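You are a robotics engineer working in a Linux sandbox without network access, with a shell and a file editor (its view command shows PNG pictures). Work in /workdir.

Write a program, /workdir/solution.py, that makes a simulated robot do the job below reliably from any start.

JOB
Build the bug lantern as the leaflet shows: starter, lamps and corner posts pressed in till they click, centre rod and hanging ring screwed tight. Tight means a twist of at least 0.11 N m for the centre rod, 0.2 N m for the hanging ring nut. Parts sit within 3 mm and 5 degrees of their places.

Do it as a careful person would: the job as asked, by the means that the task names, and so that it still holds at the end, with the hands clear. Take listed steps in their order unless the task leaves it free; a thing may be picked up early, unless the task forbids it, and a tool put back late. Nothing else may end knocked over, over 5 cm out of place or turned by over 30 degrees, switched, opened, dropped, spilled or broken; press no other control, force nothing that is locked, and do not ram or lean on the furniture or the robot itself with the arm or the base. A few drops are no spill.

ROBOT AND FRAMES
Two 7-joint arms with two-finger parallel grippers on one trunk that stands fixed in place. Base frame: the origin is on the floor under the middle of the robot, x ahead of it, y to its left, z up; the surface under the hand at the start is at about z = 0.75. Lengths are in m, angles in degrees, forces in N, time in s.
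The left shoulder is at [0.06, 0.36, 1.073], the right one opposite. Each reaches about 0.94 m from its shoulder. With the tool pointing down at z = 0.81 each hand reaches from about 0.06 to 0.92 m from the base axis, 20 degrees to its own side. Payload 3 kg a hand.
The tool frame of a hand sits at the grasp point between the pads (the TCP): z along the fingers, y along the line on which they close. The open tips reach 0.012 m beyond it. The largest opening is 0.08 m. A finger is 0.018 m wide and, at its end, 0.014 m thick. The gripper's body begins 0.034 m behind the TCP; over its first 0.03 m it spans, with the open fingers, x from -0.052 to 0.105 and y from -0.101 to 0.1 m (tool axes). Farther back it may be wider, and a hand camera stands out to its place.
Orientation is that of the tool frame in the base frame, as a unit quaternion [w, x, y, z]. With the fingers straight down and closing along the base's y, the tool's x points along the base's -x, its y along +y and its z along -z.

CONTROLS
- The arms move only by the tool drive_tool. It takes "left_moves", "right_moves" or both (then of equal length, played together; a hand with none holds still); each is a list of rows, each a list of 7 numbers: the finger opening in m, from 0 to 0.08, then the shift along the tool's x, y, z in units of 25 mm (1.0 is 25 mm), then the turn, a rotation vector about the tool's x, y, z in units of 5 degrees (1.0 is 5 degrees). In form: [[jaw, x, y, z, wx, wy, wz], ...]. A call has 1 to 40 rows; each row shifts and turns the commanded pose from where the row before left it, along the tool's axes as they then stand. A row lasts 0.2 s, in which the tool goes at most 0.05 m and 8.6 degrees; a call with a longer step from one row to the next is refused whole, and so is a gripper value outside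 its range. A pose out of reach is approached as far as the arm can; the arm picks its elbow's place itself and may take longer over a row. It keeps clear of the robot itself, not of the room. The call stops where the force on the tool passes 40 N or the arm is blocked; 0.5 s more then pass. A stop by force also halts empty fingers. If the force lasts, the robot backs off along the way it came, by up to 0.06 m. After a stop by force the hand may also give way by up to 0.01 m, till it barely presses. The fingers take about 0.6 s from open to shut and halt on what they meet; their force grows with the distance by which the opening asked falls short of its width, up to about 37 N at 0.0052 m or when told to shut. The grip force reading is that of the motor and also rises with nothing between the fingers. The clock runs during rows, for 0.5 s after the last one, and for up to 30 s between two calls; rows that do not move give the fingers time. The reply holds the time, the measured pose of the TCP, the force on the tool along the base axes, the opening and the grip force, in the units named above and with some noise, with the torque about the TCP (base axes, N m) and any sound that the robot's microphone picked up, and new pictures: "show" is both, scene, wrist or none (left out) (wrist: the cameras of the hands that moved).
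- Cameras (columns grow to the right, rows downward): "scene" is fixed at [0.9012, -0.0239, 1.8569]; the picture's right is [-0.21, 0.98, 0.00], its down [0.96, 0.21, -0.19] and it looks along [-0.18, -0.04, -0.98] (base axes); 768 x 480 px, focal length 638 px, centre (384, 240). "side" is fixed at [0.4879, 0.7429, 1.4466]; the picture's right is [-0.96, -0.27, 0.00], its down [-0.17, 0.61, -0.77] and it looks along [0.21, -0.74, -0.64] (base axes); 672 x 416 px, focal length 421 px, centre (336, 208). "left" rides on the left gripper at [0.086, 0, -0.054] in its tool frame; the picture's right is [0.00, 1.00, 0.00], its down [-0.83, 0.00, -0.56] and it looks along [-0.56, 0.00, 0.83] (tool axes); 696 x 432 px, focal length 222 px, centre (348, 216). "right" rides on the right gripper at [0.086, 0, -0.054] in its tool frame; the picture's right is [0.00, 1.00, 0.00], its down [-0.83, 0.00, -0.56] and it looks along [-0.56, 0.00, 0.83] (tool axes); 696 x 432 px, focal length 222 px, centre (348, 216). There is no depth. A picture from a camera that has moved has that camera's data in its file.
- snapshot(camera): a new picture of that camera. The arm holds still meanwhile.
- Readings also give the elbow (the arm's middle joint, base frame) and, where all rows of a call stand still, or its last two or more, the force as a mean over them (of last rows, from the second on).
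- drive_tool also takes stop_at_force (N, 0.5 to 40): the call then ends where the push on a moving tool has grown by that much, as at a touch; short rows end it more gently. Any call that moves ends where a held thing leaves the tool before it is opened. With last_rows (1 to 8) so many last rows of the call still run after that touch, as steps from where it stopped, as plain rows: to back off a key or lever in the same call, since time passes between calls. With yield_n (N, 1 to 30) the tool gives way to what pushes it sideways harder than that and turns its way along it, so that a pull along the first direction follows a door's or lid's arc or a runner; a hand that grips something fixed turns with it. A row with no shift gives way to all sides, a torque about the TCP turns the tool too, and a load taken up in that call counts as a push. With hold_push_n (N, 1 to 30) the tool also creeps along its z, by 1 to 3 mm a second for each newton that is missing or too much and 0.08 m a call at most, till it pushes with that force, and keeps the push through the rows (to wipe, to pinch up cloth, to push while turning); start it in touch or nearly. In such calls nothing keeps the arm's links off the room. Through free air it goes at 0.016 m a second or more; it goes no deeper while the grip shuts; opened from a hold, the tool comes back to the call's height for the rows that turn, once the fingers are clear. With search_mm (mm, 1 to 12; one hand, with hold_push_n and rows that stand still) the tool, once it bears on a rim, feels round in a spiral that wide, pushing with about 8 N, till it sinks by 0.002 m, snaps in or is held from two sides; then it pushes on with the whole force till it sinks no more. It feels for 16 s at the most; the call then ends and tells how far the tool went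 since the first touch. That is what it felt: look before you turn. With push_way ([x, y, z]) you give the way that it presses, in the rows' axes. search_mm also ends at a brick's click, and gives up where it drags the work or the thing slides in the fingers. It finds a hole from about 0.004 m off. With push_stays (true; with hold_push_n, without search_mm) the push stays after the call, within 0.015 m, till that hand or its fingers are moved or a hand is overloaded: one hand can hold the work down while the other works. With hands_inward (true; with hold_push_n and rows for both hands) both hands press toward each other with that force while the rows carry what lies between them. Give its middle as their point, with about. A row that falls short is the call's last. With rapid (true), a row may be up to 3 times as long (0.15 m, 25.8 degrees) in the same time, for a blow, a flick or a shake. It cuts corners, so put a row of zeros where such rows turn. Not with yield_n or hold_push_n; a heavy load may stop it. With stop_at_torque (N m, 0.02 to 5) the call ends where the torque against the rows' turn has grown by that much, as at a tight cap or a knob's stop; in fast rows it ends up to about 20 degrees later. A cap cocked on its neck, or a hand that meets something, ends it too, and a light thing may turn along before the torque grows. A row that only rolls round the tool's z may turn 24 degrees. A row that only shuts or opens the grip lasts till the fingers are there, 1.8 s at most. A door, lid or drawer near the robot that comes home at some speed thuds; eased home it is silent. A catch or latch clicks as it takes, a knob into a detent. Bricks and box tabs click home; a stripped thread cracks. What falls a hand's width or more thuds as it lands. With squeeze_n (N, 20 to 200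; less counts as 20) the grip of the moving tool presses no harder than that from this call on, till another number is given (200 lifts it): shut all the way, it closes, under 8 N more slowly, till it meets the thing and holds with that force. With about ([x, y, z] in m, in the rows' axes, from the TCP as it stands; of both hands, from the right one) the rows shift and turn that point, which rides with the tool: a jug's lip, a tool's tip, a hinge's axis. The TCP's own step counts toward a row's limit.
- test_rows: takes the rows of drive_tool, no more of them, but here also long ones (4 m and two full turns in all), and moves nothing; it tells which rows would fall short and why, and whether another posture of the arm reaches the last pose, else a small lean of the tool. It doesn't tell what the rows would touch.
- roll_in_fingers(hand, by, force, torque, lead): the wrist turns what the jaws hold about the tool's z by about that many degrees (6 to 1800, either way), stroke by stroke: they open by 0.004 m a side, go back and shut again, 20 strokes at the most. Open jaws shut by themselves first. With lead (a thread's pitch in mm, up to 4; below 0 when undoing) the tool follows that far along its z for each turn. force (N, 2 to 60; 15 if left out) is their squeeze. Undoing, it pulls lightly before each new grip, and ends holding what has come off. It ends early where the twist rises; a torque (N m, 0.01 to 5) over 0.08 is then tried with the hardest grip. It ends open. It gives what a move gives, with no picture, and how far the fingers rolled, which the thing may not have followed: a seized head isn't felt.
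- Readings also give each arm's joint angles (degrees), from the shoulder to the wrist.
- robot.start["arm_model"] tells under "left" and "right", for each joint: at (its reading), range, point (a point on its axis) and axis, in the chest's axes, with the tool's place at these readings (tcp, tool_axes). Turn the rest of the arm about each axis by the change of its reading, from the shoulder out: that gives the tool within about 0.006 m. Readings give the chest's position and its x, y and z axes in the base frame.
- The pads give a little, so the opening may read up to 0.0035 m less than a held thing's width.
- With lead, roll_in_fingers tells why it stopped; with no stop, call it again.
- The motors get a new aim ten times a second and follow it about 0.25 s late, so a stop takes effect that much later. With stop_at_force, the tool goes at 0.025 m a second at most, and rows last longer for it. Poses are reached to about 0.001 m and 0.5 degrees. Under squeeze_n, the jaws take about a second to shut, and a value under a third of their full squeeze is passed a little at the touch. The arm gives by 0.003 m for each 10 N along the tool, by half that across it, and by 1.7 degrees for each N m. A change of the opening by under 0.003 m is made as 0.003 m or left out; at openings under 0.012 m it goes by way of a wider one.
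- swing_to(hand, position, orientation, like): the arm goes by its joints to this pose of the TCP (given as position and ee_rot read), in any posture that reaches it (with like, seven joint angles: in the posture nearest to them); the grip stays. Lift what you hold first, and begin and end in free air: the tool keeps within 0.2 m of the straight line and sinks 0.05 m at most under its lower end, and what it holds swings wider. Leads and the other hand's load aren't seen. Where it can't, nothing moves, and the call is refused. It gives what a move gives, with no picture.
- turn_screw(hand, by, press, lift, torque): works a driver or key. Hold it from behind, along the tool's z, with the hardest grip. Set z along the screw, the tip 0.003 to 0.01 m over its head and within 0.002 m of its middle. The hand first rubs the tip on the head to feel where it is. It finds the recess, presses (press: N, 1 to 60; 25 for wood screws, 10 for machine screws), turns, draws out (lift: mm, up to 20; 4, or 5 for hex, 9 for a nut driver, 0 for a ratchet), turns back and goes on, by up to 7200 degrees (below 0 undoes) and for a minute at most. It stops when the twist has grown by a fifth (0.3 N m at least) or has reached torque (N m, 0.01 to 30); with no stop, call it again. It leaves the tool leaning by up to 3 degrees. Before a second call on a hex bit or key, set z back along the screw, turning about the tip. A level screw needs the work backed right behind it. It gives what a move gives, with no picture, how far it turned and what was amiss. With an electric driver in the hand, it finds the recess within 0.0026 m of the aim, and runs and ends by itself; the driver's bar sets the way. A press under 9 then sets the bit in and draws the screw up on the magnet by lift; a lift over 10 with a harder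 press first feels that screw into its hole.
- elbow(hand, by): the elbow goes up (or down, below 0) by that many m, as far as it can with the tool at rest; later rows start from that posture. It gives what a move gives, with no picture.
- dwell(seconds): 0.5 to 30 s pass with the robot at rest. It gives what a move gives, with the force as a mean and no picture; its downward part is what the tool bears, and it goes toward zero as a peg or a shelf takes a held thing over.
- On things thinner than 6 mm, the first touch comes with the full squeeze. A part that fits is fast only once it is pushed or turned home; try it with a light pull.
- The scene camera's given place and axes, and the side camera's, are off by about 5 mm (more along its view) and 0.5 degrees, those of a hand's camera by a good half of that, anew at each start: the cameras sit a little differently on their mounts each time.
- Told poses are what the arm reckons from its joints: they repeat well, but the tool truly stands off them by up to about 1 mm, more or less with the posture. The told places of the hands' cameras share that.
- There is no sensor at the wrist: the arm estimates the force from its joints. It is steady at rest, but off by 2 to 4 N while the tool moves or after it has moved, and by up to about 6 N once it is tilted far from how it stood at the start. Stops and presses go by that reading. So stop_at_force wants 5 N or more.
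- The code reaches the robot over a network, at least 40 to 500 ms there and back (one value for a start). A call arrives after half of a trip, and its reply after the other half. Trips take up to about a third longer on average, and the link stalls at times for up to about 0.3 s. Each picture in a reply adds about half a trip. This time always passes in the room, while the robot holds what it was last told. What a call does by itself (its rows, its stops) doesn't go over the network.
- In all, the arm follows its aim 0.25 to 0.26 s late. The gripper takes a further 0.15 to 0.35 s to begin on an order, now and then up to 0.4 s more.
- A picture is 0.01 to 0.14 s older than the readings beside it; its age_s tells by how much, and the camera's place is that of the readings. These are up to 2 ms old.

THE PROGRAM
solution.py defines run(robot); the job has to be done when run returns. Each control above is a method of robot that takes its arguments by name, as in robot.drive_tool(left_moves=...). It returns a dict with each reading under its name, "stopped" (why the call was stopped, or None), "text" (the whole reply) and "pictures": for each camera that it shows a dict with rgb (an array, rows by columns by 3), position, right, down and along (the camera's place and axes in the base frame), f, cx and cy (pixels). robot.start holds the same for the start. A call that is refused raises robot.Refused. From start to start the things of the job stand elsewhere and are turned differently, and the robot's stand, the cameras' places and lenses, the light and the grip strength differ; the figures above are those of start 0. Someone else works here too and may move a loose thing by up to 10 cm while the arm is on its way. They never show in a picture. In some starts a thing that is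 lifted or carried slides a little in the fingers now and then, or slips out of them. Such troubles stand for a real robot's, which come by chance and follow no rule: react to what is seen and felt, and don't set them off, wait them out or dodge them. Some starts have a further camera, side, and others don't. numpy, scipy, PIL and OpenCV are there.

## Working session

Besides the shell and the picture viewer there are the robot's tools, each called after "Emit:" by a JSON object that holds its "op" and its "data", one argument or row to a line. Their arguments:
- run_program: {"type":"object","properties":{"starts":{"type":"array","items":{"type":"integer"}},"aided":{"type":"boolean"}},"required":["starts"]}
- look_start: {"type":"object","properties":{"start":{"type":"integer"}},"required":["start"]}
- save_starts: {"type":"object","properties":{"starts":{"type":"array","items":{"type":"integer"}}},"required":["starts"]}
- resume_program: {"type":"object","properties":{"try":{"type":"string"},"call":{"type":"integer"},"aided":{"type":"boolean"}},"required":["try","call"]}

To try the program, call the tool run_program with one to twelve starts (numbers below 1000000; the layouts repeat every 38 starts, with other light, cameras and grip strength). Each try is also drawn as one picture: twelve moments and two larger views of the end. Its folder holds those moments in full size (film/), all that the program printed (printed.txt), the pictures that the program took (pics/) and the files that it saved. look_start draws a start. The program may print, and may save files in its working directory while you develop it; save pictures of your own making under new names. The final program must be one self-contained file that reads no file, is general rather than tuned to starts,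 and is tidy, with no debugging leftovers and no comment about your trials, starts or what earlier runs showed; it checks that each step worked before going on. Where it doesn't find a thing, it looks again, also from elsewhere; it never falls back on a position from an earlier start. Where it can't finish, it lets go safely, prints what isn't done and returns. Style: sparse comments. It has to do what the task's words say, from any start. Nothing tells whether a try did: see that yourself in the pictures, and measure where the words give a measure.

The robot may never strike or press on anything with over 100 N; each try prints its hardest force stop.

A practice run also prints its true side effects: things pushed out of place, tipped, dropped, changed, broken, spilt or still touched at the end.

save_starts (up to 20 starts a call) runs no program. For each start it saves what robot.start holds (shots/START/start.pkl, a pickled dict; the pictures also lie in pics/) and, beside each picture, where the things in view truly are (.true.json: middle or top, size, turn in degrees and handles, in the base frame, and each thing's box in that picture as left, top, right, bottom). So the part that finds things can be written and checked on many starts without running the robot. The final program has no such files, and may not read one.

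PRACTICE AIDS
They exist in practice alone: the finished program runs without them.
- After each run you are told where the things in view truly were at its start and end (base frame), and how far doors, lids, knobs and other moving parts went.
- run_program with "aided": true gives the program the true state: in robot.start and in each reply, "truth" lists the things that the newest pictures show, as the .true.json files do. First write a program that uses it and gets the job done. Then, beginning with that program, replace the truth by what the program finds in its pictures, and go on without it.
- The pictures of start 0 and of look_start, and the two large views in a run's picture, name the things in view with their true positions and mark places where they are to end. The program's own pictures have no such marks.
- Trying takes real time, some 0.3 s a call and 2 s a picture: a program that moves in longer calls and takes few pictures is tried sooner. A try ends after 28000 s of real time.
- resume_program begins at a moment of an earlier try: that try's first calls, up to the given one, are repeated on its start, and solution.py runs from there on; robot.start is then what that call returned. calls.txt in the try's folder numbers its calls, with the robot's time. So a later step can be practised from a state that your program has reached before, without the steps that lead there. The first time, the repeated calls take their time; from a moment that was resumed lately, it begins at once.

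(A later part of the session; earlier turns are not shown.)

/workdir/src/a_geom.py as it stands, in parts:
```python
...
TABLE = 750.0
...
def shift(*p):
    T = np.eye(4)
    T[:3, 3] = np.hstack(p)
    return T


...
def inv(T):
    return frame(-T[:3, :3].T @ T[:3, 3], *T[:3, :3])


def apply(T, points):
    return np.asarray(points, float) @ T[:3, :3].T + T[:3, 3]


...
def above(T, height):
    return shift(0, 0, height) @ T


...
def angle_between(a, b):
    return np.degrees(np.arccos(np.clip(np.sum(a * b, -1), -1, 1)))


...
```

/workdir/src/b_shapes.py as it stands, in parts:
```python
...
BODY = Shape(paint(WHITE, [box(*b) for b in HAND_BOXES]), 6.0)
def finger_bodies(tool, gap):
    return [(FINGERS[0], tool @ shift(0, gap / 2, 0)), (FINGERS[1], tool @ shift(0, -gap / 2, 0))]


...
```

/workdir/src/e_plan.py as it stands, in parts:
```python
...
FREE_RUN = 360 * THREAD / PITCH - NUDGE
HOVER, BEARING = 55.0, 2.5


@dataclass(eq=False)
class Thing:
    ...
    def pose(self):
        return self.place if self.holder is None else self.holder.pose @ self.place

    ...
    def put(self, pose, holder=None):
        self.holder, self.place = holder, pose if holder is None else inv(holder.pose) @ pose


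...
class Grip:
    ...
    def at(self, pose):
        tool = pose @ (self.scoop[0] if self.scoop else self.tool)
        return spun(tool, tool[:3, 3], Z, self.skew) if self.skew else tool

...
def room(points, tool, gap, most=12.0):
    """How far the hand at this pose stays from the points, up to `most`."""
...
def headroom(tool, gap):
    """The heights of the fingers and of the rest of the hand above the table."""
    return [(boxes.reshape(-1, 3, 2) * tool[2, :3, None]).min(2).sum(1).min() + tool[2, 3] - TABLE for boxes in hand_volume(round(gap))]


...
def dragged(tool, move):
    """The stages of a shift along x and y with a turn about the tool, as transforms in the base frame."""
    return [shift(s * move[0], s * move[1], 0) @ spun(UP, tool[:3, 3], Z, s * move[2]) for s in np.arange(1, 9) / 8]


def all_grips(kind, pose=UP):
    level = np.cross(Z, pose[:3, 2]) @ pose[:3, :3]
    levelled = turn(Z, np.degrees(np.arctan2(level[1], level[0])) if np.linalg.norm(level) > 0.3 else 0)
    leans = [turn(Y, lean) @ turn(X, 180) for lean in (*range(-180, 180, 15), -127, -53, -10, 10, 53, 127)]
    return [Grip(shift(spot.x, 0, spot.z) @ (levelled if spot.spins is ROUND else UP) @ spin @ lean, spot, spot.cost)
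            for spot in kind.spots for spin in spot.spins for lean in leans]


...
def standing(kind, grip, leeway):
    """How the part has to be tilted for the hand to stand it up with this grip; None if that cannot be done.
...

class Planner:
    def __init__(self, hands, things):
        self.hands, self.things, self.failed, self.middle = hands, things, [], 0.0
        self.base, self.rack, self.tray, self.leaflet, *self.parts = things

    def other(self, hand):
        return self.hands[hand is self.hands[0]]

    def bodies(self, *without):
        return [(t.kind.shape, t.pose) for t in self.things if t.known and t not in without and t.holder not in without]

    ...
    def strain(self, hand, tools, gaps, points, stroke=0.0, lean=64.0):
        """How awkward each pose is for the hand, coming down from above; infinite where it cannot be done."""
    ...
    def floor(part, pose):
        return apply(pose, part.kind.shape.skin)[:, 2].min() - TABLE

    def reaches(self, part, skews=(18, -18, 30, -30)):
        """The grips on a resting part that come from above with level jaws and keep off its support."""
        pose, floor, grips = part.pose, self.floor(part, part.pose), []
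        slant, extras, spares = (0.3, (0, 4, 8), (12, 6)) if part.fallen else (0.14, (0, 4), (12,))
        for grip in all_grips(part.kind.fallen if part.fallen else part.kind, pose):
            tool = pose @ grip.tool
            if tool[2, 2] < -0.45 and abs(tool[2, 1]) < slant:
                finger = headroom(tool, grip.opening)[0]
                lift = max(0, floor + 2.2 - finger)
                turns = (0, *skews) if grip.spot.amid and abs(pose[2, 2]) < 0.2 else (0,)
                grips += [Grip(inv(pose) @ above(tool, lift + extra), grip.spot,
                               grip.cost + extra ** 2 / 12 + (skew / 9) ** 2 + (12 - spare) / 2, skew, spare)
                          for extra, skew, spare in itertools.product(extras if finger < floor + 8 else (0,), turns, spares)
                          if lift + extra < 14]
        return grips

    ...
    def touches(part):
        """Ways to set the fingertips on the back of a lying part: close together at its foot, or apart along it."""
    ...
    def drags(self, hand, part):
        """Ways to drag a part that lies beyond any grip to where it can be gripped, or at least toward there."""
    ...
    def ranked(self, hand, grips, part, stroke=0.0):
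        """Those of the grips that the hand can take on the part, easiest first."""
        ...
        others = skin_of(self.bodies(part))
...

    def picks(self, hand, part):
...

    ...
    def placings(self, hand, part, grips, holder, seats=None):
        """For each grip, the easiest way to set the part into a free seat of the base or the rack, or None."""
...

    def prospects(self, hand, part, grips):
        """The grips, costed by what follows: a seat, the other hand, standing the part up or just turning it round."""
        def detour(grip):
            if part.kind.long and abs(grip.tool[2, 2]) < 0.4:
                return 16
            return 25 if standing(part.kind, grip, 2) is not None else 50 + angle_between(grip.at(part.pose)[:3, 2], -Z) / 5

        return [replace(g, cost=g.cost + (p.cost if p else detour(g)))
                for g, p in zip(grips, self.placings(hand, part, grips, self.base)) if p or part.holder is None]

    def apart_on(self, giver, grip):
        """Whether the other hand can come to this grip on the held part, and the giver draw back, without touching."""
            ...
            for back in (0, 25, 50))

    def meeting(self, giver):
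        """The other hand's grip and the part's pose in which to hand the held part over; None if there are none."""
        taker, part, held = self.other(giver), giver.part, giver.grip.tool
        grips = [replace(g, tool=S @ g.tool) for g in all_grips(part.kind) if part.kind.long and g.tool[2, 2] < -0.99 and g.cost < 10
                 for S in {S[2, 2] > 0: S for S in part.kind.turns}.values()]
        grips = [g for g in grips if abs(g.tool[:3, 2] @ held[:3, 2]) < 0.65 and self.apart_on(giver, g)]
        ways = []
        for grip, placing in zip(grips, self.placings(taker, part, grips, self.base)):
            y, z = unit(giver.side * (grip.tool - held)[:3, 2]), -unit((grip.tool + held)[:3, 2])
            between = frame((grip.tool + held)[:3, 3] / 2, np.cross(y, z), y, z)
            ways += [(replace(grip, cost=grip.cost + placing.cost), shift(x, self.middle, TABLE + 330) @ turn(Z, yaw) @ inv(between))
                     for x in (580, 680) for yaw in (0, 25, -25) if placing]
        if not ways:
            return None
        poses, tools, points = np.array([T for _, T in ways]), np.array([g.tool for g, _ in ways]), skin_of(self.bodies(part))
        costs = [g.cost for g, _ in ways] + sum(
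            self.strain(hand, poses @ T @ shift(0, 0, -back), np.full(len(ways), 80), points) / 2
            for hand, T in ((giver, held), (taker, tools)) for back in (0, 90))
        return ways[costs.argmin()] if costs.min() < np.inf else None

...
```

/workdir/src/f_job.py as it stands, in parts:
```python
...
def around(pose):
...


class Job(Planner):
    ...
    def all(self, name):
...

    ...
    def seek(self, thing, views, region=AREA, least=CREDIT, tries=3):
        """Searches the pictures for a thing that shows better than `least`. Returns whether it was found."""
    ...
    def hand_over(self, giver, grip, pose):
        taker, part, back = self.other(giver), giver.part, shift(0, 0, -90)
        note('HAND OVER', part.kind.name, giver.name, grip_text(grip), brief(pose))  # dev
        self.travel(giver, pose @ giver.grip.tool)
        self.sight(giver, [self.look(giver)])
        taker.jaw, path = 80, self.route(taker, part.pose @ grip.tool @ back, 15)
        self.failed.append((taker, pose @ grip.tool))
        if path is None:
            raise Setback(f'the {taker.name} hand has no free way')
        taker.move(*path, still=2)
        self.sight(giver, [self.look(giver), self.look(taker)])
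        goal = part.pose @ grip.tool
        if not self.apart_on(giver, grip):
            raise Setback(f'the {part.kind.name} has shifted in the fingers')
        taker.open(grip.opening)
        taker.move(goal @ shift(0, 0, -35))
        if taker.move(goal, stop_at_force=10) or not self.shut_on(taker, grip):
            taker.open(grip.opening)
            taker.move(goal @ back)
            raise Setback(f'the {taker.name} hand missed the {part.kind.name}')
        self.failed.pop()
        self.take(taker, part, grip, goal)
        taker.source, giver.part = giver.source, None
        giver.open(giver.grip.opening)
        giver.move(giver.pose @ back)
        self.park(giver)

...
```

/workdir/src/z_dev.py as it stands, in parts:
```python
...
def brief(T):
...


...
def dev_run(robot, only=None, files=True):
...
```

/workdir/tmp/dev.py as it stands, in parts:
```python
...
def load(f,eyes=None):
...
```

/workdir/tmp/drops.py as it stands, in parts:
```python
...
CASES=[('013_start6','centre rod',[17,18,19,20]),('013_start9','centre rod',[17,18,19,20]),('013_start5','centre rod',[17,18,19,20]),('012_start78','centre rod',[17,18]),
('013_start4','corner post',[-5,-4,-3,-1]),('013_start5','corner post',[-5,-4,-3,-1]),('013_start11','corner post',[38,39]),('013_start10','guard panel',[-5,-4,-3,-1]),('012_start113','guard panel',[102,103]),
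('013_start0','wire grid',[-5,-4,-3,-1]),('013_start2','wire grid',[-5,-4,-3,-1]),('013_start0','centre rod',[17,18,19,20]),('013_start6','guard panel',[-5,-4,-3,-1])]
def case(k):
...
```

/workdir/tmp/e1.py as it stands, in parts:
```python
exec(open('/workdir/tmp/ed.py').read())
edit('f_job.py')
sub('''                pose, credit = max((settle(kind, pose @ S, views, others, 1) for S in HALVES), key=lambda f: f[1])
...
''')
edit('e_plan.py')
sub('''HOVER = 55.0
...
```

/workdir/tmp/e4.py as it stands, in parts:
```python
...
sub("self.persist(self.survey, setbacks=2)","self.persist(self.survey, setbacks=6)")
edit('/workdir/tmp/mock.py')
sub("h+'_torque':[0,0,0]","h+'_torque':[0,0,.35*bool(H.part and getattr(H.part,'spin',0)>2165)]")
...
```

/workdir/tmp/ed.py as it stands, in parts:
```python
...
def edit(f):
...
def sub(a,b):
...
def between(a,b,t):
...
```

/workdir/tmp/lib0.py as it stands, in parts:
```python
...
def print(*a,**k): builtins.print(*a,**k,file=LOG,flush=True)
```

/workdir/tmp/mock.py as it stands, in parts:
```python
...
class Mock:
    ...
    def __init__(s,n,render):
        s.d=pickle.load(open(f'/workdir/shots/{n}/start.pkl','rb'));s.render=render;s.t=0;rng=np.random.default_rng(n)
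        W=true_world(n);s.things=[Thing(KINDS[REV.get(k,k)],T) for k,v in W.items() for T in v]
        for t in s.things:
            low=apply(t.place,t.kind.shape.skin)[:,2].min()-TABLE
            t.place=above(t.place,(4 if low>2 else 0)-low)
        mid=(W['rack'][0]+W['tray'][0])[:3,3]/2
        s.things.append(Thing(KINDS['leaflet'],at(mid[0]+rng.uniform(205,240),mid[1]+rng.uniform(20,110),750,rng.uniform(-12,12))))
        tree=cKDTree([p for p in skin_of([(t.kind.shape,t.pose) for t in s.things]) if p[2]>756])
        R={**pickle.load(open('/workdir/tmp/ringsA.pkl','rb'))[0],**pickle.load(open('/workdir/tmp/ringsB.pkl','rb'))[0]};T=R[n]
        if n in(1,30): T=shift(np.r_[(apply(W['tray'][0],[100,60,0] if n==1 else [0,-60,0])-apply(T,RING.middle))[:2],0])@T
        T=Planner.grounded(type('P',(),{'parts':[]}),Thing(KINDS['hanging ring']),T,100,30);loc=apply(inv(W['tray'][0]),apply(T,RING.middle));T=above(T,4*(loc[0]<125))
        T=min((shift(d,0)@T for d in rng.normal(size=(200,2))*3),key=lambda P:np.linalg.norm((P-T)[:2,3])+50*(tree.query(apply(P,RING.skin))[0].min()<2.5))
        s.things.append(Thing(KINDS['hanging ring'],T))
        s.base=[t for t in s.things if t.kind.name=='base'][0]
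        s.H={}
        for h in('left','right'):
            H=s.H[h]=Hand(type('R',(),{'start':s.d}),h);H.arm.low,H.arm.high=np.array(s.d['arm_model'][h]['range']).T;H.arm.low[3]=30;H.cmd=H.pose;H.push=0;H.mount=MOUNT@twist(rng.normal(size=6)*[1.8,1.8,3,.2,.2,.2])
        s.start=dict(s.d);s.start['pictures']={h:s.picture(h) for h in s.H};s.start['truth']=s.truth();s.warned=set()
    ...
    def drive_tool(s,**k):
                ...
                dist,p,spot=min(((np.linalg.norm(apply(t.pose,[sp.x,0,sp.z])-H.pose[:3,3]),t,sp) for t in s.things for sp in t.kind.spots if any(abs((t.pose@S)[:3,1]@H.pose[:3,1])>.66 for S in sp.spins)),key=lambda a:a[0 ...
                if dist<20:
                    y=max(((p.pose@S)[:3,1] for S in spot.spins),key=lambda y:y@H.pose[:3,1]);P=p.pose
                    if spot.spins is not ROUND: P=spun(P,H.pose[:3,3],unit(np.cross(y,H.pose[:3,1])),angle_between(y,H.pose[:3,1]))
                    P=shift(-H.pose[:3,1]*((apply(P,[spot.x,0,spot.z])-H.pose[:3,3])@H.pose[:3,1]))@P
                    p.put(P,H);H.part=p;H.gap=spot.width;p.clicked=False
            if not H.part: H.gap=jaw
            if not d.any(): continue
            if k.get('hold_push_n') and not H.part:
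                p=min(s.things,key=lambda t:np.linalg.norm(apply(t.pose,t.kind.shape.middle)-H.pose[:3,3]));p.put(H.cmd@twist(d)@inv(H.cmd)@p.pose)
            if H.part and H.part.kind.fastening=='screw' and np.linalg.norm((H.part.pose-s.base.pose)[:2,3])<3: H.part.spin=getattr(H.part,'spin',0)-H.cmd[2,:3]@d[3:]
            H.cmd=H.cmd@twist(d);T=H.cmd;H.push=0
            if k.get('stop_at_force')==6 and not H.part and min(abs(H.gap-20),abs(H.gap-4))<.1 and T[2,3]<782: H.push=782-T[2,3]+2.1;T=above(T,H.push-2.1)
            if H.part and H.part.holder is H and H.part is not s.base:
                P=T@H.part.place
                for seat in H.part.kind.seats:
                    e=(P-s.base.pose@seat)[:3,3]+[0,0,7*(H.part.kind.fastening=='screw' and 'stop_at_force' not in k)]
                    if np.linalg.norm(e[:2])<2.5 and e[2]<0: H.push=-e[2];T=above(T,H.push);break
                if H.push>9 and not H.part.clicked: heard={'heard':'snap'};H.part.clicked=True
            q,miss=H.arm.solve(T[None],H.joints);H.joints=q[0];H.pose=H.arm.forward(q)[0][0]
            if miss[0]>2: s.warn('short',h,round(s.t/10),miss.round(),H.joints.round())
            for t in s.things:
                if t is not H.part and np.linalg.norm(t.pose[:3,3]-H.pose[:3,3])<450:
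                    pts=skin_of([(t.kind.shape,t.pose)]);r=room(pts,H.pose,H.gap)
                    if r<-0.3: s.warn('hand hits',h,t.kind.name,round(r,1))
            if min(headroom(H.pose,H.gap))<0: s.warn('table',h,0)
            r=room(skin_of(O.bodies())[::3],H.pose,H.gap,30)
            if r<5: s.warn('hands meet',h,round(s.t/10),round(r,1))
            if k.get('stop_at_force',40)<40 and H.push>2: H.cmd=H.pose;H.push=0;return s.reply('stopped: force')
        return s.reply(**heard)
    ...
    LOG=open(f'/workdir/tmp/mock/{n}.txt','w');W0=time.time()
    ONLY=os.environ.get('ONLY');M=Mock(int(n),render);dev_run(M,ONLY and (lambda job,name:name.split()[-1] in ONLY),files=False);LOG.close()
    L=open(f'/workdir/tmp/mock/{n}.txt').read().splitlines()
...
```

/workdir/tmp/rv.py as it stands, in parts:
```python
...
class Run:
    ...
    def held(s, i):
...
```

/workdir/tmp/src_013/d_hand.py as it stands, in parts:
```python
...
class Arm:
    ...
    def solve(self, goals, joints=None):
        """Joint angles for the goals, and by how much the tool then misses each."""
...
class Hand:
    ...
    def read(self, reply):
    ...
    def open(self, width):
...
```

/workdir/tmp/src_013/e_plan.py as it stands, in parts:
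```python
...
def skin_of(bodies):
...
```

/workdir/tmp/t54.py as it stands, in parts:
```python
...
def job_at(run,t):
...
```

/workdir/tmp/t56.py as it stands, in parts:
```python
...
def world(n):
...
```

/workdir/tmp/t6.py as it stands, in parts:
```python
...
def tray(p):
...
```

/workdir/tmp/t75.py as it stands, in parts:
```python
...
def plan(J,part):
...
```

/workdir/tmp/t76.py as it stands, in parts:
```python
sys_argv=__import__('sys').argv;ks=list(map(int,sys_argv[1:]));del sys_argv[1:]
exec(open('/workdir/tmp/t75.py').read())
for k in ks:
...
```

```bash
cd /workdir/tmp; grep 'PICK\|LAY\|HAND OVER\|SETBACK\|released\|WARN\|PLACE' mock/1.txt | cut -c1-230 | sed -n 5,22p; echo; grep 'PICK\|LAY\|HAND OVER\|SETBACK\|released\|WARN\|PLACE' mock/0.txt | cut -c1-230 | sed -n 5,22p
```

```text
    8   263   21 PICK centre rod right spot(0,102,w18.4) at [  0.   0. 102.] along [ 35. -61. -71.] x [ 35. -61.  71.] skew 0 drag None cost 5.9 lean 45 [  65.   46.  -34.  105.  -23.   -8. -127.]
    9   287   22 PICK starter right spot(0,31,w20.8) at [ 0.  0. 31.] along [ -0. -17. -98.] x [ -0. -98.  17.] skew 0 drag None cost 7.2 lean 10 [ 14.  31.  -7. 124. -14.  28. -69.]
    9   299   23 PLACE starter right [  0. -48.  30.] early 0 cost 5.2 lean 10 room 4.4 [  46.   47.   -5.   89.   -9.   41. -101.]
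   11   320   25 PICK lamp right spot(0,91,w27) at [-6.9  0.  90.8] along [100.  -0.  -0.] x [  0.  -0. 100.] skew 0 drag None cost 17.2 lean 2 [ -3.  45.   0. 101.   0.  32.  -8.]
   23   337   36 LAY lamp [ 947.9 -317.4  759.8] z[-100   -9   -3] yaw 5.0
   23   342   36   released at 0.0
   25   352   38 PICK lamp right spot(0,76,w27) at [-8.2 -0.  75.7] along [ 97.   0. -26.] x [26.  0. 97.] skew 0 drag None cost 17.6 lean 17 [ 2. 66.  1. 64.  1. 33. -3.]
   37   364   50 LAY lamp [ 943.1 -299.8  759.8] z[-91 -42  -3] yaw 25.0
   37   368   50   released at 0.0
   38   379   51 PICK lamp right spot(0,76,w27) at [-8.2 -0.  75.7] along [ 97.   0. -26.] x [26. -0. 97.] skew 0 drag None cost 17.7 lean 17 [ -2.  68.   4.  61.   5.  36. -29.]
   48   391   61 LAY lamp [ 943.1 -299.8  759.8] z[-91 -42  -3] yaw 25.0
   48   395   61   released at 0.0
   49   406   62 PICK lamp right spot(0,76,w27) at [-8.2 -0.  75.7] along [ 97.   0. -26.] x [26. -0. 97.] skew 0 drag None cost 17.7 lean 17 [ -2.  68.   4.  61.   5.  36. -29.]
   60   418   72 LAY lamp [ 943.1 -287.8  759.8] z[-91 -42  -3] yaw 25.0
   60   422   73   released at 0.0
   61   433   74 PICK lamp right spot(0,76,w27) at [-8.2 -0.  75.7] along [ 97.   0. -26.] x [26. -0. 97.] skew 0 drag None cost 17.7 lean 17 [ -1.  68.   4.  61.   5.  36. -28.]
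   70   444   83 LAY lamp [ 943.1 -287.8  759.8] z[-91 -42  -3] yaw 25.0
   70   449   83   released at 0.0

    7   261    8 PICK centre rod right spot(0,102,w18.4) at [  0.   0. 102.] along [ -0. -71. -71.] x [ -0. -71.  71.] skew 0 drag None cost 6.2 lean 45 [ 66.  39. -38. 109. -56.  13. -76.]
    8   286    9 PICK starter right spot(0,31,w20.8) at [ 0.  0. 31.] along [ -9. -15. -98.] x [-49. -85.  17.] skew 0 drag None cost 7.2 lean 10 [  2.  32.  -5. 120. -11.  33. -53.]
    8   299    9 PLACE starter right [  0. -48.  30.] early 0 cost 5.2 lean 10 room 4.4 [  40.   38.   -6.  106.  -10.   32. -106.]
   10   320   11 PICK lamp right spot(0,91,w27) at [ 0.  0. 91.] along [  -0.   -0. -100.] x [100.   0.   0.] skew 0 drag None cost 4.3 lean 0 [  -5.   52.    0.   73.   -0.   55. -100.]
   10   334   11 PLACE lamp right [-34.   0.  30.] early 0 cost 3.3 lean 0 room 3.5 [ 34.  42.   0.  86.   0.  52. -56.]
   11   349   12 PICK lamp right spot(0,12,w32) at [-5.5  0.  11.8] along [97.  0. 26.] x [ 26.  -0. -97.] skew 0 drag None cost 19.3 lean 13 [ -9.  76.   5.  44.   6.  52. -50.]
   12   363   13 HAND OVER lamp right spot(0,91,w27) at [ 0.  0. 91.] along [  -0.   -0. -100.] x [100.  -0.   0.] skew 0 drag None cost 3.3 [ 563.5  -35.4 1046.5] z[34 72 61] yaw 65.0
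   12   386   13 PLACE lamp left [34.  0. 30.] early 0 cost 3.3 lean 0 room 3.4 [ 34.  42.  -0.  86.   0.  52. -56.]
```

```bash
cd /workdir/tmp; python3 - <<'E'
s=open('mock.py').read()
s=s.replace("if k.get('hold_push_n') and not H.part:","if len(k)==1 and not H.part and min(abs(H.gap-20),abs(H.gap-4))<.1 and H.cmd[2,3]<783 and abs(H.cmd[2,:3]@d[:3])<.3:")
s=s.replace("if r<-0.3: s.warn","if r<-0.3 and not(H.gap in(4,20) and t.kind.name=='lamp') and t is not O.part: s.warn")
open('mock.py','w').write(s)
E
cd ../src; python3 - <<'E'
exec(open('/workdir/tmp/ed.py').read())
edit('e_plan.py')
between('''    def prospects(self, hand, part, grips):''','''    def meeting(self, giver):''','''    def prospects(self, hand, part, grips):
        """The grips, costed by what follows: a seat, the other hand, standing the part up or just turning it round."""
        def detour(grip):
            if partners(part.kind, grip):
                return 16
            return 25 if standing(part.kind, grip, 2) is not None else 50 + angle_between(grip.at(part.pose)[:3, 2], -Z) / 5

        return [replace(g, cost=g.cost + (p.cost if p else detour(g)))
                for g, p in zip(grips, self.placings(hand, part, grips, self.base)) if p or part.holder is None]

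''')
sub('''        grips = [replace(g, tool=S @ g.tool) for g in all_grips(part.kind) if part.kind.long and g.tool[2, 2] < -0.99 and g.cost < 10
                 for S in {S[2, 2] > 0: S for S in part.kind.turns}.values()]
        grips = [g for g in grips if abs(g.tool[:3, 2] @ held[:3, 2]) < 0.65 and self.apart_on(giver, g)]
        ways = []
''','''        grips, ways = partners(part.kind, giver.grip), []
''')
sub('''class Planner:''','''def apart_on(kind, held, grip):
    """Whether the other hand can come to this grip on a held part, and the first draw back, without touching."""
    pairs = [(skin_of([(BODY, a.tool)] + finger_bodies(a.tool, a.opening)), b) for a, b in ((held, grip), (grip, held))]
    return room(kind.shape.skin, grip.tool, grip.opening) > 2 and all(
        room(points, g.tool @ shift(0, 0, -back), g.opening) > 9 for back in (0, 25, 50) for points, g in pairs)


@functools.cache
def end_grips(kind):
    ends = {S[2, 2] > 0: S for S in kind.turns}.values()
    return [replace(g, tool=S @ g.tool) for g in all_grips(kind) if g.tool[2, 2] < -0.99 and g.cost < 10 for S in ends]


def partners(kind, held):
    """The grips from an end by which the other hand can take over a part that is held from the side."""
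    key = kind.name, *np.round(held.tool[:3] * [10, 10, 10, 0.2]).ravel()
    if key not in PARTNERS:
        PARTNERS[key] = [g for g in end_grips(kind) if kind.long and abs(g.tool[:3, 2] @ held.tool[:3, 2]) < 0.65
                         and np.linalg.norm((g.tool - held.tool)[:3, 3]) > 35 and apart_on(kind, held, g)]
    return PARTNERS[key]


class Planner:''')
sub('HOVER, BEARING = 55.0, 2.5\n','HOVER, BEARING = 55.0, 2.5\nPARTNERS = {}\n')
edit('f_job.py')
sub('self.apart_on(giver, grip)','apart_on(part.kind, giver.grip, grip)')
edit(None)
E
cd ../tmp; export OMP_NUM_THREADS=1; python3 t75.py 0 6 7 8 2>&1 | cut -c1-250 & python3 t56.py 0 1 2 3 9 34 28 | cut -c1-250; wait
```

```text
    8     0   11   seek centre rod 1.18 [ 792.8 -206.4  758.7] z[-99 -14   4] yaw -167.7 
    8     0   11   refit centre rod 1.20 [ 792.8 -206.4  758.6] z[-99 -14   4] yaw -159.3 
('013_start6', 'centre rod', [17, 18, 19, 20]) True None [ 792.8 -206.4  761.1] z[-99 -14   2] yaw -171.8 [0.714, -0.217, 0.763]
    right spot(0,134,w5) at [ -5.8   0.  134.1] along [ 87.  -0. -50.] x [-50.   0. -87.] skew 0 drag None cost 13.9 spare 12 tool z [ 47.   7. -88.] 5.5s
    direct 9.537983681530354
   25     0   28   seek corner post 0.99 [826.8 343.4 773.1] z[ 99  13 -11] yaw -163.9 
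   25     0   28   refit corner post 0.97 [944.8 359.  759.9] z[-99 -13  11] yaw -166.2 
('013_start11', 'corner post', [38, 39]) True None [944.8 359.  760.1] z[-99 -13  11] yaw -166.2 [0.885, 0.351, 0.766]
    left spot(0,84,w20) at [ 0.  0. 84.] along [ 97.  -0. -26.] x [26.  0. 97.] skew 0 drag None cost 18.3 spare 12 tool z [ 15.   1. -99.] 7.0s
    meeting ('spot(0,104,w20) at [-0.  0. 16.] along [  0.  -0. 100.] x [  0. 100.   0.] skew 0 drag None cost 2.9', '[ 663.2   14.3 1110.4] z[ 34  72 -61] yaw -115.0') 0.1s
   52     0   54   seek guard panel 0.81 [676.6 310.8 852.4] z[  0 -32 -95] yaw 0.1 
   66     0   68   seek guard panel 0.80 [676.5 310.9 852.4] z[  0 -32 -95] yaw 0.1 
   82     0   84   seek guard panel 0.78 [676.6 310.9 852.1] z[  0 -33 -95] yaw 0.0 
   83     0   85   refit guard panel 0.86 [676.4 277.  753.7] z[ 0 33 95] yaw 0.0 
('013_start10', 'guard panel', [-5, -4, -3, -1]) True None [676.4 277.  754.7] z[ 0 33 95] yaw 0.0 [0.677, 0.294, 0.804]
    left spot(62,0,w3) at [62.  0. 99.] along [   0.   -0. -100.] x [-100.   -0.   -0.] skew 0 drag None cost 42.5 SCOOP open 18 spare 15 tool z [ -0. -33. -95.] 1.2s
    meeting None 0.0s
   92     0   93   seek guard panel 1.06 [708.  358.  771.5] z[  -1 -100   -1] yaw -0.4 
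   92     0   94   refit guard panel 1.11 [708.  358.  771.6] z[  -1 -100   -1] yaw -0.4 
('012_start113', 'guard panel', [102, 103]) True None [708.  358.  771.1] z[  -1 -100    0] yaw -0.4 [0.708, 0.306, 0.772]
    left spot(-35.4286,0,w3) at [ 35.4  -0.  102. ] along [   0.    0. -100.] x [-100.   -0.   -0.] skew 0 drag None cost 18.3 SCOOP open 44 spare 41 tool z [  0.  37. -93.] 7.4s
    direct 4.318684147045529
0 grip91/4 | grip12/19 3s
1 grip42/17 | drag z61 [ -5  12 -36] 66 | grip12/19 24s
2 grip12/19 | drag z12 [-38 -29   4] 66 | grip42/20 18s
3 grip76/29 | grip76/38 2s
9 grip12/19 | drag z12 [  9 -30  36] 68 | grip12/25 17s
34 drag z12 [-15   2 -13] 65 | grip12/20 | drag z78 [  1 -26 -20] 66 | grip12/18 47s
28 grip88/32 | drag z61 [ 8 -8 39] 74 | grip76/44 13s
```

```bash
cd /workdir/tmp; export OMP_NUM_THREADS=1; (ONLY='starter lamp' timeout 400 python3 mock.py 1 2 9 3 > o1.txt 2>&1) & cat > t77.py <<'E'
sys_argv=__import__('sys').argv;ks=list(map(int,sys_argv[1:]));del sys_argv[1:]
exec(open('/workdir/tmp/t75.py').read())
import matplotlib;matplotlib.use('Agg');import matplotlib.pyplot as plt
fig,ax=plt.subplots(1,len(ks),figsize=(7*len(ks),8),squeeze=False)
for a,k in zip(ax[0],ks):
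    R,kind,V,T0,others,taken,t=case(k)
    R,i,J=job_at(CASES[k][0],V[0].rec['t']);J.middle=(J.rack.pose[1,3]+J.tray.pose[1,3])/2
    part=[p for p in J.all(kind.name) if p.holder is None and p.known][0];part.fallen=True
    J.seek(part,V,around(T0));pickle.dump(part.pose,open(f'pose{k}.pkl','wb'))
    pts=skin_of(J.bodies(part));pts=pts[pts[:,2]>756];pts=pts[np.argsort(pts[:,2])];a.scatter(-pts[:,1],pts[:,0],c=pts[:,2],s=2);s=apply(part.pose,kind.shape.skin);a.scatter(-s[:,1],s[:,0],c='r',s=1)
    a.set_aspect(1);m=s.mean(0);a.set_xlim(-m[1]-200,-m[1]+200);a.set_ylim(m[0]-220,m[0]+150);print(brief(part.pose),J.floor(part,part.pose))
plt.tight_layout();plt.savefig('a.png',dpi=70)
E
python3 t77.py 4 5 2>&1 | tail -5; wait; cat o1.txt | cut -c1-200
```

```text
Traceback (most recent call last):
  File "/workdir/tmp/t77.py", line 3, in <module>
    import matplotlib;matplotlib.use('Agg');import matplotlib.pyplot as plt
    ^^^^^^^^^^^^^^^^^
ModuleNotFoundError: No module named 'matplotlib'
1 lays 0 skews [] drags 0    22   233   23 FINISHED ['centre rod', 'lamp', 'wire grid', 'wire grid', 'corner post', 'corner post', 'corner post', 'corner post', 'guard panel', 
         9   199   10 SETBACK: there is no way to take the lamp
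        10   201   11 SETBACK: there is no way to take the lamp
        11   203   12 SETBACK: there is no way to take the lamp
        12   205   13 SETBACK: there is no way to take the lamp
        13   207   14 SETBACK: there is no way to take the lamp
        14   209   15 SETBACK: there is no way to take the lamp
        15   211   16 SETBACK: there is no way to take the lamp
        16   213   17 SETBACK: there is no way to take the lamp
        17   215   18 SETBACK: there is no way to take the lamp
        18   217   19 SETBACK: there is no way to take the lamp
        19   219   20 SETBACK: there is no way to take the lamp
        20   221   21 SETBACK: there is no way to take the lamp
        21   223   22 SETBACK: there is no way to take the lamp
        22   225   23 SETBACK: there is no way to take the lamp
        22   225   23 GAVE UP there is no way to take the lamp
2 lays 0 skews [] drags 1    23   301   47 FINISHED ['centre rod', 'wire grid', 'wire grid', 'corner post', 'corner post', 'corner post', 'corner post', 'guard panel', 'guard p
9 lays 0 skews [] drags 1    20   317   66 FINISHED ['centre rod', 'wire grid', 'wire grid', 'corner post', 'corner post', 'corner post', 'corner post', 'guard panel', 'guard p
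3 lays 2 skews ['-30'] drags 1    59   345  125 FINISHED ['centre rod', 'wire grid', 'wire grid', 'corner post', 'corner post', 'corner post', 'corner post', 'guard panel', 'guard p
```

```bash
cd /workdir/tmp; export OMP_NUM_THREADS=1; grep 'PICK\|LAY\|HAND OVER\|SETBACK\|released\|WARN\|PLACE\|DRAG' mock/1.txt | cut -c1-230 | sed -n 3,8p;  grep 'PICK\|LAY\|HAND OVER\|SETBACK\|released\|WARN\|PLACE\|DRAG' mock/3.txt | cut -c1-230 | sed -n 3,18p; grep -h 'PICK lamp\|LAY\|SETBACK\|DRAG' ../runs/011_start77/log.txt | cut -c1-220 | head; cat > t78.py <<'E'
import sys;sys.argv=['x','zz'][:1]+['0'][:0]
src=open('/workdir/tmp/t56.py').read().split('for a in sys.argv')[0];exec(src)
P,L=world(1);h=P.hands[1]
for p in L:
    print(brief(p.pose) if 'brief' in globals() else p.pose[:3,3],p.pose[:3,2])
    G=P.touches(p);tools=np.array([g.at(p.pose) for g in G]);q,miss=h.arm.solve(tools);pts=skin_of(P.bodies())
    print(len(G),len(P.ranked(h,G,p)))
    for k in np.argsort(miss)[:6]: print(G[k].spot.z,tools[k][:3,3],100*tools[k][:3,2],miss[k].round(1),np.round(headroom(tools[k],G[k].opening),1),room(pts,tools[k],G[k].opening))
E
python3 t78.py
```

```text
    5   124    6 PLACE starter right [  0. -48.  30.] early 0 cost 4.8 lean 0 room 5.0 [40. 48.  0. 86.  0. 46. 40.]
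    7   143    8 PICK lamp right spot(0,42,w27) at [-6.6  0.  41.8] along [97. -0. 26.] x [-26.  -0.  97.] skew 0 drag None cost 17.5 lean 13 [-1. 60. -1. 68. -1. 65. -6.]
    7   156    8 HAND OVER lamp right spot(0,91,w27) at [ 0.  0. 91.] along [  -0.   -0. -100.] x [100.  -0.   0.] skew 0 drag None cost 2.3 [ 580.    50.3 1037. ] z[ 0 79 61] yaw 90.0
    7   180    9 PLACE lamp left [34.  0. 30.] early 0 cost 2.3 lean 0 room 12.0 [ 26.  33.  -0. 102.   0.  45. -64.]
    9   199   10 SETBACK: there is no way to take the lamp
   10   201   11 SETBACK: there is no way to take the lamp
    5   129   71 PLACE starter right [  0. -48.  30.] early 0 cost 4.8 lean 0 room 5.0 [37. 44.  0. 94.  0. 42. 37.]
    6   148   72 PICK lamp right spot(0,76,w27) at [-9.2  0.  75.7] along [ 80.  -0. -60.] x [-60.   0. -80.] skew 0 drag None cost 29.1 lean 39 [-15.  74.  19.  53.  27.  49.  84.]
   21   164   87 LAY lamp [ 665.6 -314.   754. ] z[  0   0 100] yaw 100.0
   22   177   88   released at 4.0
   23   190   89 PICK lamp right spot(0,91,w27) at [ 0.  0. 91.] along [  -0.   -0. -100.] x [100.  -0.   0.] skew 0 drag None cost 3.4 lean 0 [  4.  29.   0. 115.   0.  37.  84.]
   23   202   89 PLACE lamp right [-34.   0.  30.] early 0 cost 2.4 lean 0 room 12.0 [ 37.  48.   0.  76.  -0.  56. -53.]
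   34   223  100 PICK lamp right spot(0,12,w-8) at [-25.5  -0.9  11.1] along [71. 71.  2.] x [-71.  71.  -2.] skew 0 drag [ 17.  30. -15.] cost 80.2 lean 45 [  31.   71.  -27.   69.  -16.    4. -125.]
   35   236  101 DRAGGED [ 17.  30. -15.] ERR [0. 0. 0.] tilt 92.0/92.0 yaw 65.9/65.9
   46   246  113 PICK lamp right spot(0,76,w27) at [-8.2  0.  75.7] along [ 97.  -0. -26.] x [26. -0. 97.] skew -30 drag None cost 70.3 lean 17 [  9.  72.   4.  52.   5.  40. -30.]
   56   258  122 LAY lamp [ 717.8 -284.6  763.8] z[-99 -10  -3] yaw 5.9
   56   265  122   released at 4.0
   57   276  123 PICK lamp right spot(0,12,w32) at [-4.1  0.  11.9] along [100.  -0.   0.] x [  0.  -0. 100.] skew 0 drag None cost 18.4 lean 2 [  7.  43.  -0. 104.  -0.  31.   1.]
   57   286  123 HAND OVER lamp right spot(0,91,w27) at [ 0.  0. 91.] along [   0.    0. -100.] x [-100.    0.    0.] skew 0 drag None cost 2.2 [ 580.    15.1 1042.2] z[ 0 71 71] yaw 90.0
   58   313  124 PLACE lamp left [34.  0. 30.] early 0 cost 2.4 lean 0 room 12.0 [ 30.  38.  -0.  94.   0.  48. -60.]
 1216   392   99 PICK lamp right spot(0,76,w27) at [-9.3 -0.  75.7] along [ 80.   0. -60.] x [-60.   0. -80.] skew 0 drag None cost 31.8 lean 39 [ -17.   50.   15.  116.    4.  -23. -200.]
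 1311   408  134 LAY lamp [ 613.8 -286.6  754. ] z[  0   0 100] yaw 40.0
 1424   452  136 PICK lamp right spot(0,91,w27) at [ 0.  0. 91.] along [   0.    0. -100.] x [-100.    0.    0.] skew 0 drag None cost 5.1 lean 0 [  8.  22.   0. 125.  -0.  32. -32.]
 1624   509  159 PICK lamp right spot(0,61,w8) at [-23.4   0.9  60.2] along [ 71. -71.   2.] x [-71. -71.  -2.] skew 0 drag (-15, 0, -28) cost 63.7 lean 45 [  15.   70.   -6.   70.   -2.   -5. -171.]
 1682   543  160 DRAGGED (-15, 0, -28) ERR [-1.8  0.5 -0.4] tilt 92.0/92 yaw -110.4/73.0
 1759   553  179 PICK lamp right spot(0,42,w27) at [-7.8  0.  41.7] along [87. -0. 50.] x [-50.   0.  87.] skew 0 drag None cost 60.0 lean 28 [-0. 77. 13. 45. 18. 51. 98.]
 1863   585  198 LAY lamp [ 641.3 -226.3  763.8] z[ 39 -92  -3] yaw 112.9
 1939   620  200 PICK lamp right spot(0,91,w27) at [-9.8  0.  90.7] along [ 80.  -0. -60.] x [-60.  -0. -80.] skew 0 drag None cost 28.2 lean 39 [-15.  49.  13.  93.  28.  61.  44.]
 2053   639  243 LAY lamp [ 649.8 -274.6  754. ] z[  0   0 100] yaw 140.0
 2162   683  245 PICK lamp right spot(0,91,w27) at [ 0.  0. 91.] along [ 50.   0. -87.] x [-87.   0. -50.] skew 0 drag None cost 8.9 lean 30 [  -3.   38.    7.   97.   17.   69. -146.]
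[ 896. -259.  760.] [-0.  1. -0.]
288 88
78 [ 885. -181.  780.] [ 73. -31. -62.] 0.0 [17. 13.] 1.6226806640625
61 [ 885. -202.  781.] [ 40.  30. -87.] 0.0 [17. 40.] 2.899627685546875
12 [ 891. -255.  785.] [ 28.  65. -71.] 0.0 [21. 26.] 1.9793701171875
12 [ 891. -257.  785.] [ 31.  73. -62.] 0.0 [21. 17.] 2.1365966796875
61 [ 883. -196.  781.] [ 73. -31. -62.] 0.0 [17. 13.] 1.6314697265625
12 [ 897. -248.  785.] [ 46. -20. -87.] 0.0 [21. 44.] 1.816070556640625
[ 808. -382.  760.] [-1. -0. -0.]
288 235
61 [ 747. -389.  781.] [ 21.  45. -87.] 0.0 [17. 40.] 3.1680908203125
12 [ 796. -382.  783.] [  2. -17. -98.] 0.0 [21. 61.] 1.84661865234375
61 [ 746. -390.  781.] [-21. -45. -87.] 0.0 [17. 40.] 2.049072265625
12 [ 798. -381.  783.] [  7.  16. -98.] 0.0 [21. 61.] 1.905517578125
78 [ 729. -394.  781.] [ 30.  64. -71.] 0.0 [16. 21.] 2.3472900390625
61 [ 748. -390.  781.] [ -7.  79. -62.] 0.0 [17. 13.] 4.33587646484375
```

```bash
cd /workdir/tmp; export OMP_NUM_THREADS=1; cat > t79.py <<'E'
import sys,os;sys.argv=['x','1'];os.environ['ONLY']='starter lamp'
src=open('/workdir/tmp/mock.py').read().replace("M=Mock(int(n),render);dev_run(","M=Mock(int(n),render);J=dev_run(").split("    L=open")[0];exec(src)
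LOG=sys.stdout
p=[p for p in J.all('lamp') if not p.done][0];h=J.hands[1];print(brief(p.pose),p.holder,p.fallen)
for t in J.things[:4]+J.all('roof')+J.all('hanging ring'): print(t.kind.name,brief(t.pose))
G=J.touches(p);R=J.ranked(h,G,p);print(len(G),len(R),len(J.drags(h,p)))
E
python3 t79.py
```

```text
[ 896.4 -259.1  759.8] z[-12  99  -3] yaw -83.0 None False
base [650. 101. 750.] z[  0   0 100] yaw -90.0
rack [710. 380. 750.] z[  0   0 100] yaw 0.0
tray [ 700. -178.  750.] z[  0   0 100] yaw 0.0
leaflet [927.9 206.5 750. ] z[  0   0 100] yaw -8.5
roof [ 657. -124.  754.] z[  0   0 100] yaw 90.0
hanging ring [801.2 -94.4 766. ] z[  -6 -100    0] yaw 176.6
288 0 0
```

```bash
cd /workdir/tmp; export OMP_NUM_THREADS=1; cat >> t79.py <<'E'
tools=np.array([g.at(p.pose) for g in G]);q,miss=h.arm.solve(tools);pts=skin_of(J.bodies())
for k in np.argsort(miss)[:6]: print(G[k].spot.z,tools[k][:3,3],100*tools[k][:3,2],miss[k].round(1),np.round(headroom(tools[k],G[k].opening),1),room(pts,tools[k],G[k].opening),q[k])
for t in J.things: print(t.kind.name,t.known and brief(t.pose),t.holder and getattr(t.holder,'name',1))
print(h.arm.low,h.arm.high)
E
python3 t79.py | tail -28
```

```text
288 0 0
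78 [ 886.  -181.8  780.6] [ 70.2   8.6 -70.7] 0.0 [16.5 21.4] -26.432403564453125 [  17.3   70.1   -8.2   69.7   -2.9   -4.2 -166.3]
61 [ 884.  -196.4  780.9] [ 46.  -19.5 -86.6] 0.0 [16.9 39.8] -9.98870849609375 [  20.5   70.2  -13.1   58.8  -14.5   29.2 -127.1]
61 [ 880.1 -199.7  781.1] [ 70.2   8.6 -70.7] 0.0 [17.  21.9] -37.28117370605469 [  15.5   68.2   -6.8   73.6   -2.3   -6.3 -169.1]
61 [ 879.3 -194.5  780.9] [ 72.5 -30.8 -61.6] 0.0 [17.  13.4] -27.931640625 [ 37.3  75.  -39.9  69.2 -28.8   9.4 -93.2]
61 [ 888.1 -198.7  781.1] [ 70.2   8.6 -70.7] 0.0 [17.  21.9] -38.97648620605469 [  15.1   69.7   -6.5   70.4   -2.3   -4.7 -169.3]
78 [ 877.2 -177.6  780.4] [ 72.5 -30.8 -61.6] 0.0 [16.6 13. ] -27.9637451171875 [ 38.   75.1 -39.2  68.  -29.7  11.2 -92.1]
base [650. 101. 750.] z[  0   0 100] yaw -90.0 None
rack [710. 380. 750.] z[  0   0 100] yaw 0.0 None
tray [ 700. -178.  750.] z[  0   0 100] yaw 0.0 None
leaflet [927.9 206.5 750. ] z[  0   0 100] yaw -8.5 None
centre rod [ 795. -223.  754.] z[  0   0 100] yaw 0.0 1
starter [602. 101. 780.] z[  0   0 100] yaw -30.0 1
lamp [ 896.4 -259.1  759.8] z[-12  99  -3] yaw -83.0 None
lamp [650.  67. 780.] z[  0   0 100] yaw 90.0 1
wire grid [668. 254. 754.] z[  0   0 100] yaw 0.0 1
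wire grid [668. 304. 754.] z[  0   0 100] yaw 0.0 1
corner post [795. 260. 754.] z[  0   0 100] yaw 0.0 1
corner post [795. 340. 754.] z[  0   0 100] yaw 0.0 1
corner post [795. 420. 754.] z[  0   0 100] yaw 0.0 1
corner post [795. 500. 754.] z[  0   0 100] yaw 0.0 1
guard panel [668. 358. 754.] z[  0   0 100] yaw 0.0 1
guard panel [668. 408. 754.] z[  0   0 100] yaw 0.0 1
guard panel [668. 458. 754.] z[  0   0 100] yaw 0.0 1
guard panel [668. 508. 754.] z[  0   0 100] yaw 0.0 1
roof [ 657. -124.  754.] z[  0   0 100] yaw 90.0 None
hanging ring [801.2 -94.4 766. ] z[  -6 -100    0] yaw 176.6 None
[-155.  -90. -155.   34. -155.  -24. -200.] [155.  90. 155. 165. 155. 170. 110.]
```

```bash
cd /workdir/tmp; export OMP_NUM_THREADS=1; cat > t77.py <<'E'
sys_argv=__import__('sys').argv;ks=list(map(int,sys_argv[1:]));del sys_argv[1:]
exec(open('/workdir/tmp/t75.py').read())
def topview(J,part,extra=()):
    img=np.full((500,500,3),255,np.uint8);m=apply(part.pose,part.kind.shape.middle)
    def dots(P,c):
        for p in P[np.argsort(P[:,2])]:
            cv2.circle(img,(int(250-(p[1]-m[1])*1.2),int(200-(p[0]-m[0])*1.2)),1,c or (int(max(0,200-2*(p[2]-750))),)*3,-1)
    pts=skin_of(J.bodies(part));dots(pts[pts[:,2]>756],None);dots(apply(part.pose,part.kind.shape.skin),(0,0,255))
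    for P in extra: dots(P,(255,0,0))
    return img
def setup(k):
    R,kind,V,T0,others,taken,t=case(k)
    R,i,J=job_at(CASES[k][0],V[0].rec['t']);J.middle=(J.rack.pose[1,3]+J.tray.pose[1,3])/2
    part=[p for p in J.all(kind.name) if p.holder is None and p.known][0];part.fallen=True
    if os.path.exists(f'pose{k}.pkl'): part.put(pickle.load(open(f'pose{k}.pkl','rb')))
    else: J.seek(part,V,around(T0));pickle.dump(part.pose,open(f'pose{k}.pkl','wb'))
    for p in J.all(kind.name):
        if p is not part and p.holder is J.rack and kind.name=='corner post': p.place=None
    return J,part
if ks:
  out=[]
  for k in ks:
    J,part=setup(k);out.append(topview(J,part));print(brief(inv(J.rack.pose)@part.pose),J.floor(part,part.pose),J.rack.pose[:3,3])
  cv2.imwrite('a.png',np.hstack(out))
E
python3 t77.py 4 5 2>&1 | tail -5
```

```text
    7     0    8   refit corner post 1.13 [853.6 366.9 762.5] z[-95 -32   0] yaw -68.6 
[94.3 86.1 14. ] z[-95 -32   0] yaw -49.6 4.0 [759.1 281.1 750. ]
   12     0   14   seek corner post 1.27 [754.  421.1 762.5] z[  2 100   0] yaw 10.4 
   12     0   14   refit corner post 1.27 [754.4 421.2 763.3] z[  2 100   0] yaw -6.6 
[45.5 -8.  14.5] z[  2 100   0] yaw -48.0 4.0 [709.  429.4 749.6]
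```

View /workdir/tmp/a.png

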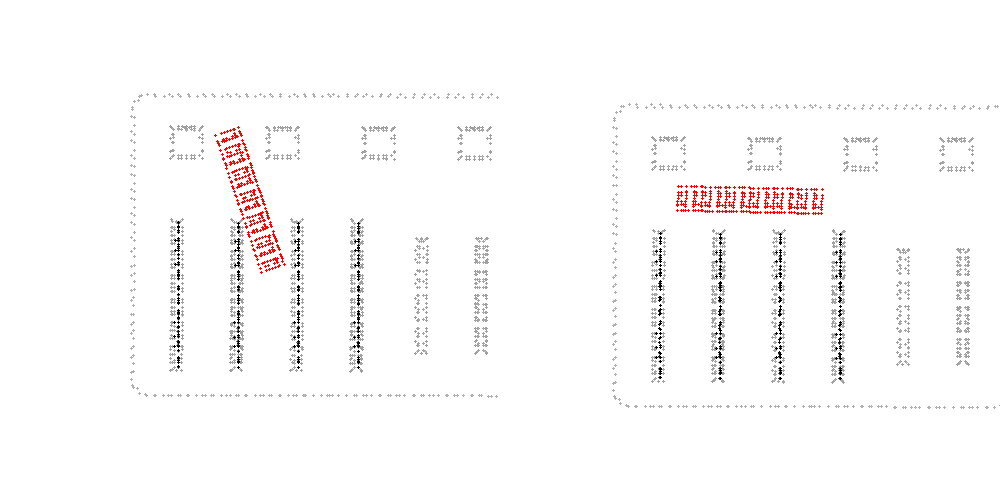

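```bash
cd /workdir/src; sed -i 's/(0.3, (0, 4, 8), (12, 6)) if part.fallen/(0.3, (0, 4, 8, 11.5), (12, 6)) if part.fallen/; s/if lift + extra < 14\]/if lift + extra < 15]/' e_plan.py; cd ../tmp; export OMP_NUM_THREADS=1; cat > t80.py <<'E'
import sys;k=int(sys.argv[1]);del sys.argv[1:]
exec(open('/workdir/tmp/t77.py').read())
J,part=setup(k);hand=J.hands[0];self=J
print(len(J.picks(hand,part)))
start, points, skin = part.pose, skin_of(self.bodies(part)), apply(part.pose, part.kind.shape.skin[::8])
tree = cKDTree(points[points[:, 2] > TABLE + self.floor(part, start) + 2, :2])
least = np.minimum(8, tree.query(skin[:, :2])[0].min() + np.linspace(-0.5, 6, 8));print(least)
T=self.ranked(hand, self.touches(part), part);print(len(T))
for t in T[:8]:
    tool=t.at(start);print(t.spot.z,t.spot.spins,tool[:3,3]-J.rack.pose[:3,3],100*tool[:3,2],100*tool[:3,0],round(t.cost),t.opening)
    moves=np.array([[0,-y,0] for y in (20,40,60,80,100)]);stages=np.array([dragged(tool,m) for m in moves])
    tools=(stages[:,1::3]@above(tool,-3-BEARING)).reshape(-1,4,4)
    print('   ',self.strain(hand,tools,np.full(len(tools),t.opening),points).reshape(-1,3).max(1))
plan(J,part)
E
python3 t80.py 5 & python3 t80.py 4 | tail -2; wait
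```

```text
    [5.  5.2 6.1 6.7 6.4]
    there is no way to take the corner post 6.3s
0
[8. 8. 8. 8. 8. 8. 8. 8.]
11
12 [150] [43.5  5.1 40.4] [-42.7  25.9 -86.6] [-74.   44.9  50. ] 64 4.0
    [5.7 6.4 6.4 4.4 inf]
12 [120] [48.1 -0.5 40.7] [-34.   62.  -70.7] [-34.   62.   70.7] 66 4.0
    [inf inf inf inf inf]
61 [180] [39.9 52.9 38.8] [-17.4   0.4 -98.5] [-98.5   2.1  17.4] 67 20.0
    [inf inf inf inf inf]
12 [180] [38.9  3.9 38.8] [-17.4   0.4 -98.5] [-98.5   2.1  17.4] 67 4.0
    [inf inf inf inf inf]
12 [150] [47.   3.  40.4] [-42.7  25.9 -86.6] [-74.   44.9  50. ] 68 4.0
    [5.5 5.4 5.4 5.7 inf]
61 [180] [43.9 52.8 38.8] [-17.4   0.4 -98.5] [-98.5   2.1  17.4] 69 20.0
    [inf inf inf inf inf]
12 [180] [42.9  3.8 38.8] [-17.4   0.4 -98.5] [-98.5   2.1  17.4] 69 4.0
    [inf inf inf inf inf]
12 [120] [50.  -4.  40.7] [-34.   62.  -70.7] [-34.   62.   70.7] 70 4.0
    [inf inf inf inf inf]
    left spot(0,12,w-8) at [-26.    2.2  13.3] along [87. 43. 25.] x [-50.  75.  43.] skew 0 drag [ -3. -83.   1.] cost 72.1 spare 12 tool z [-43.  26. -87.] 88.7s
```

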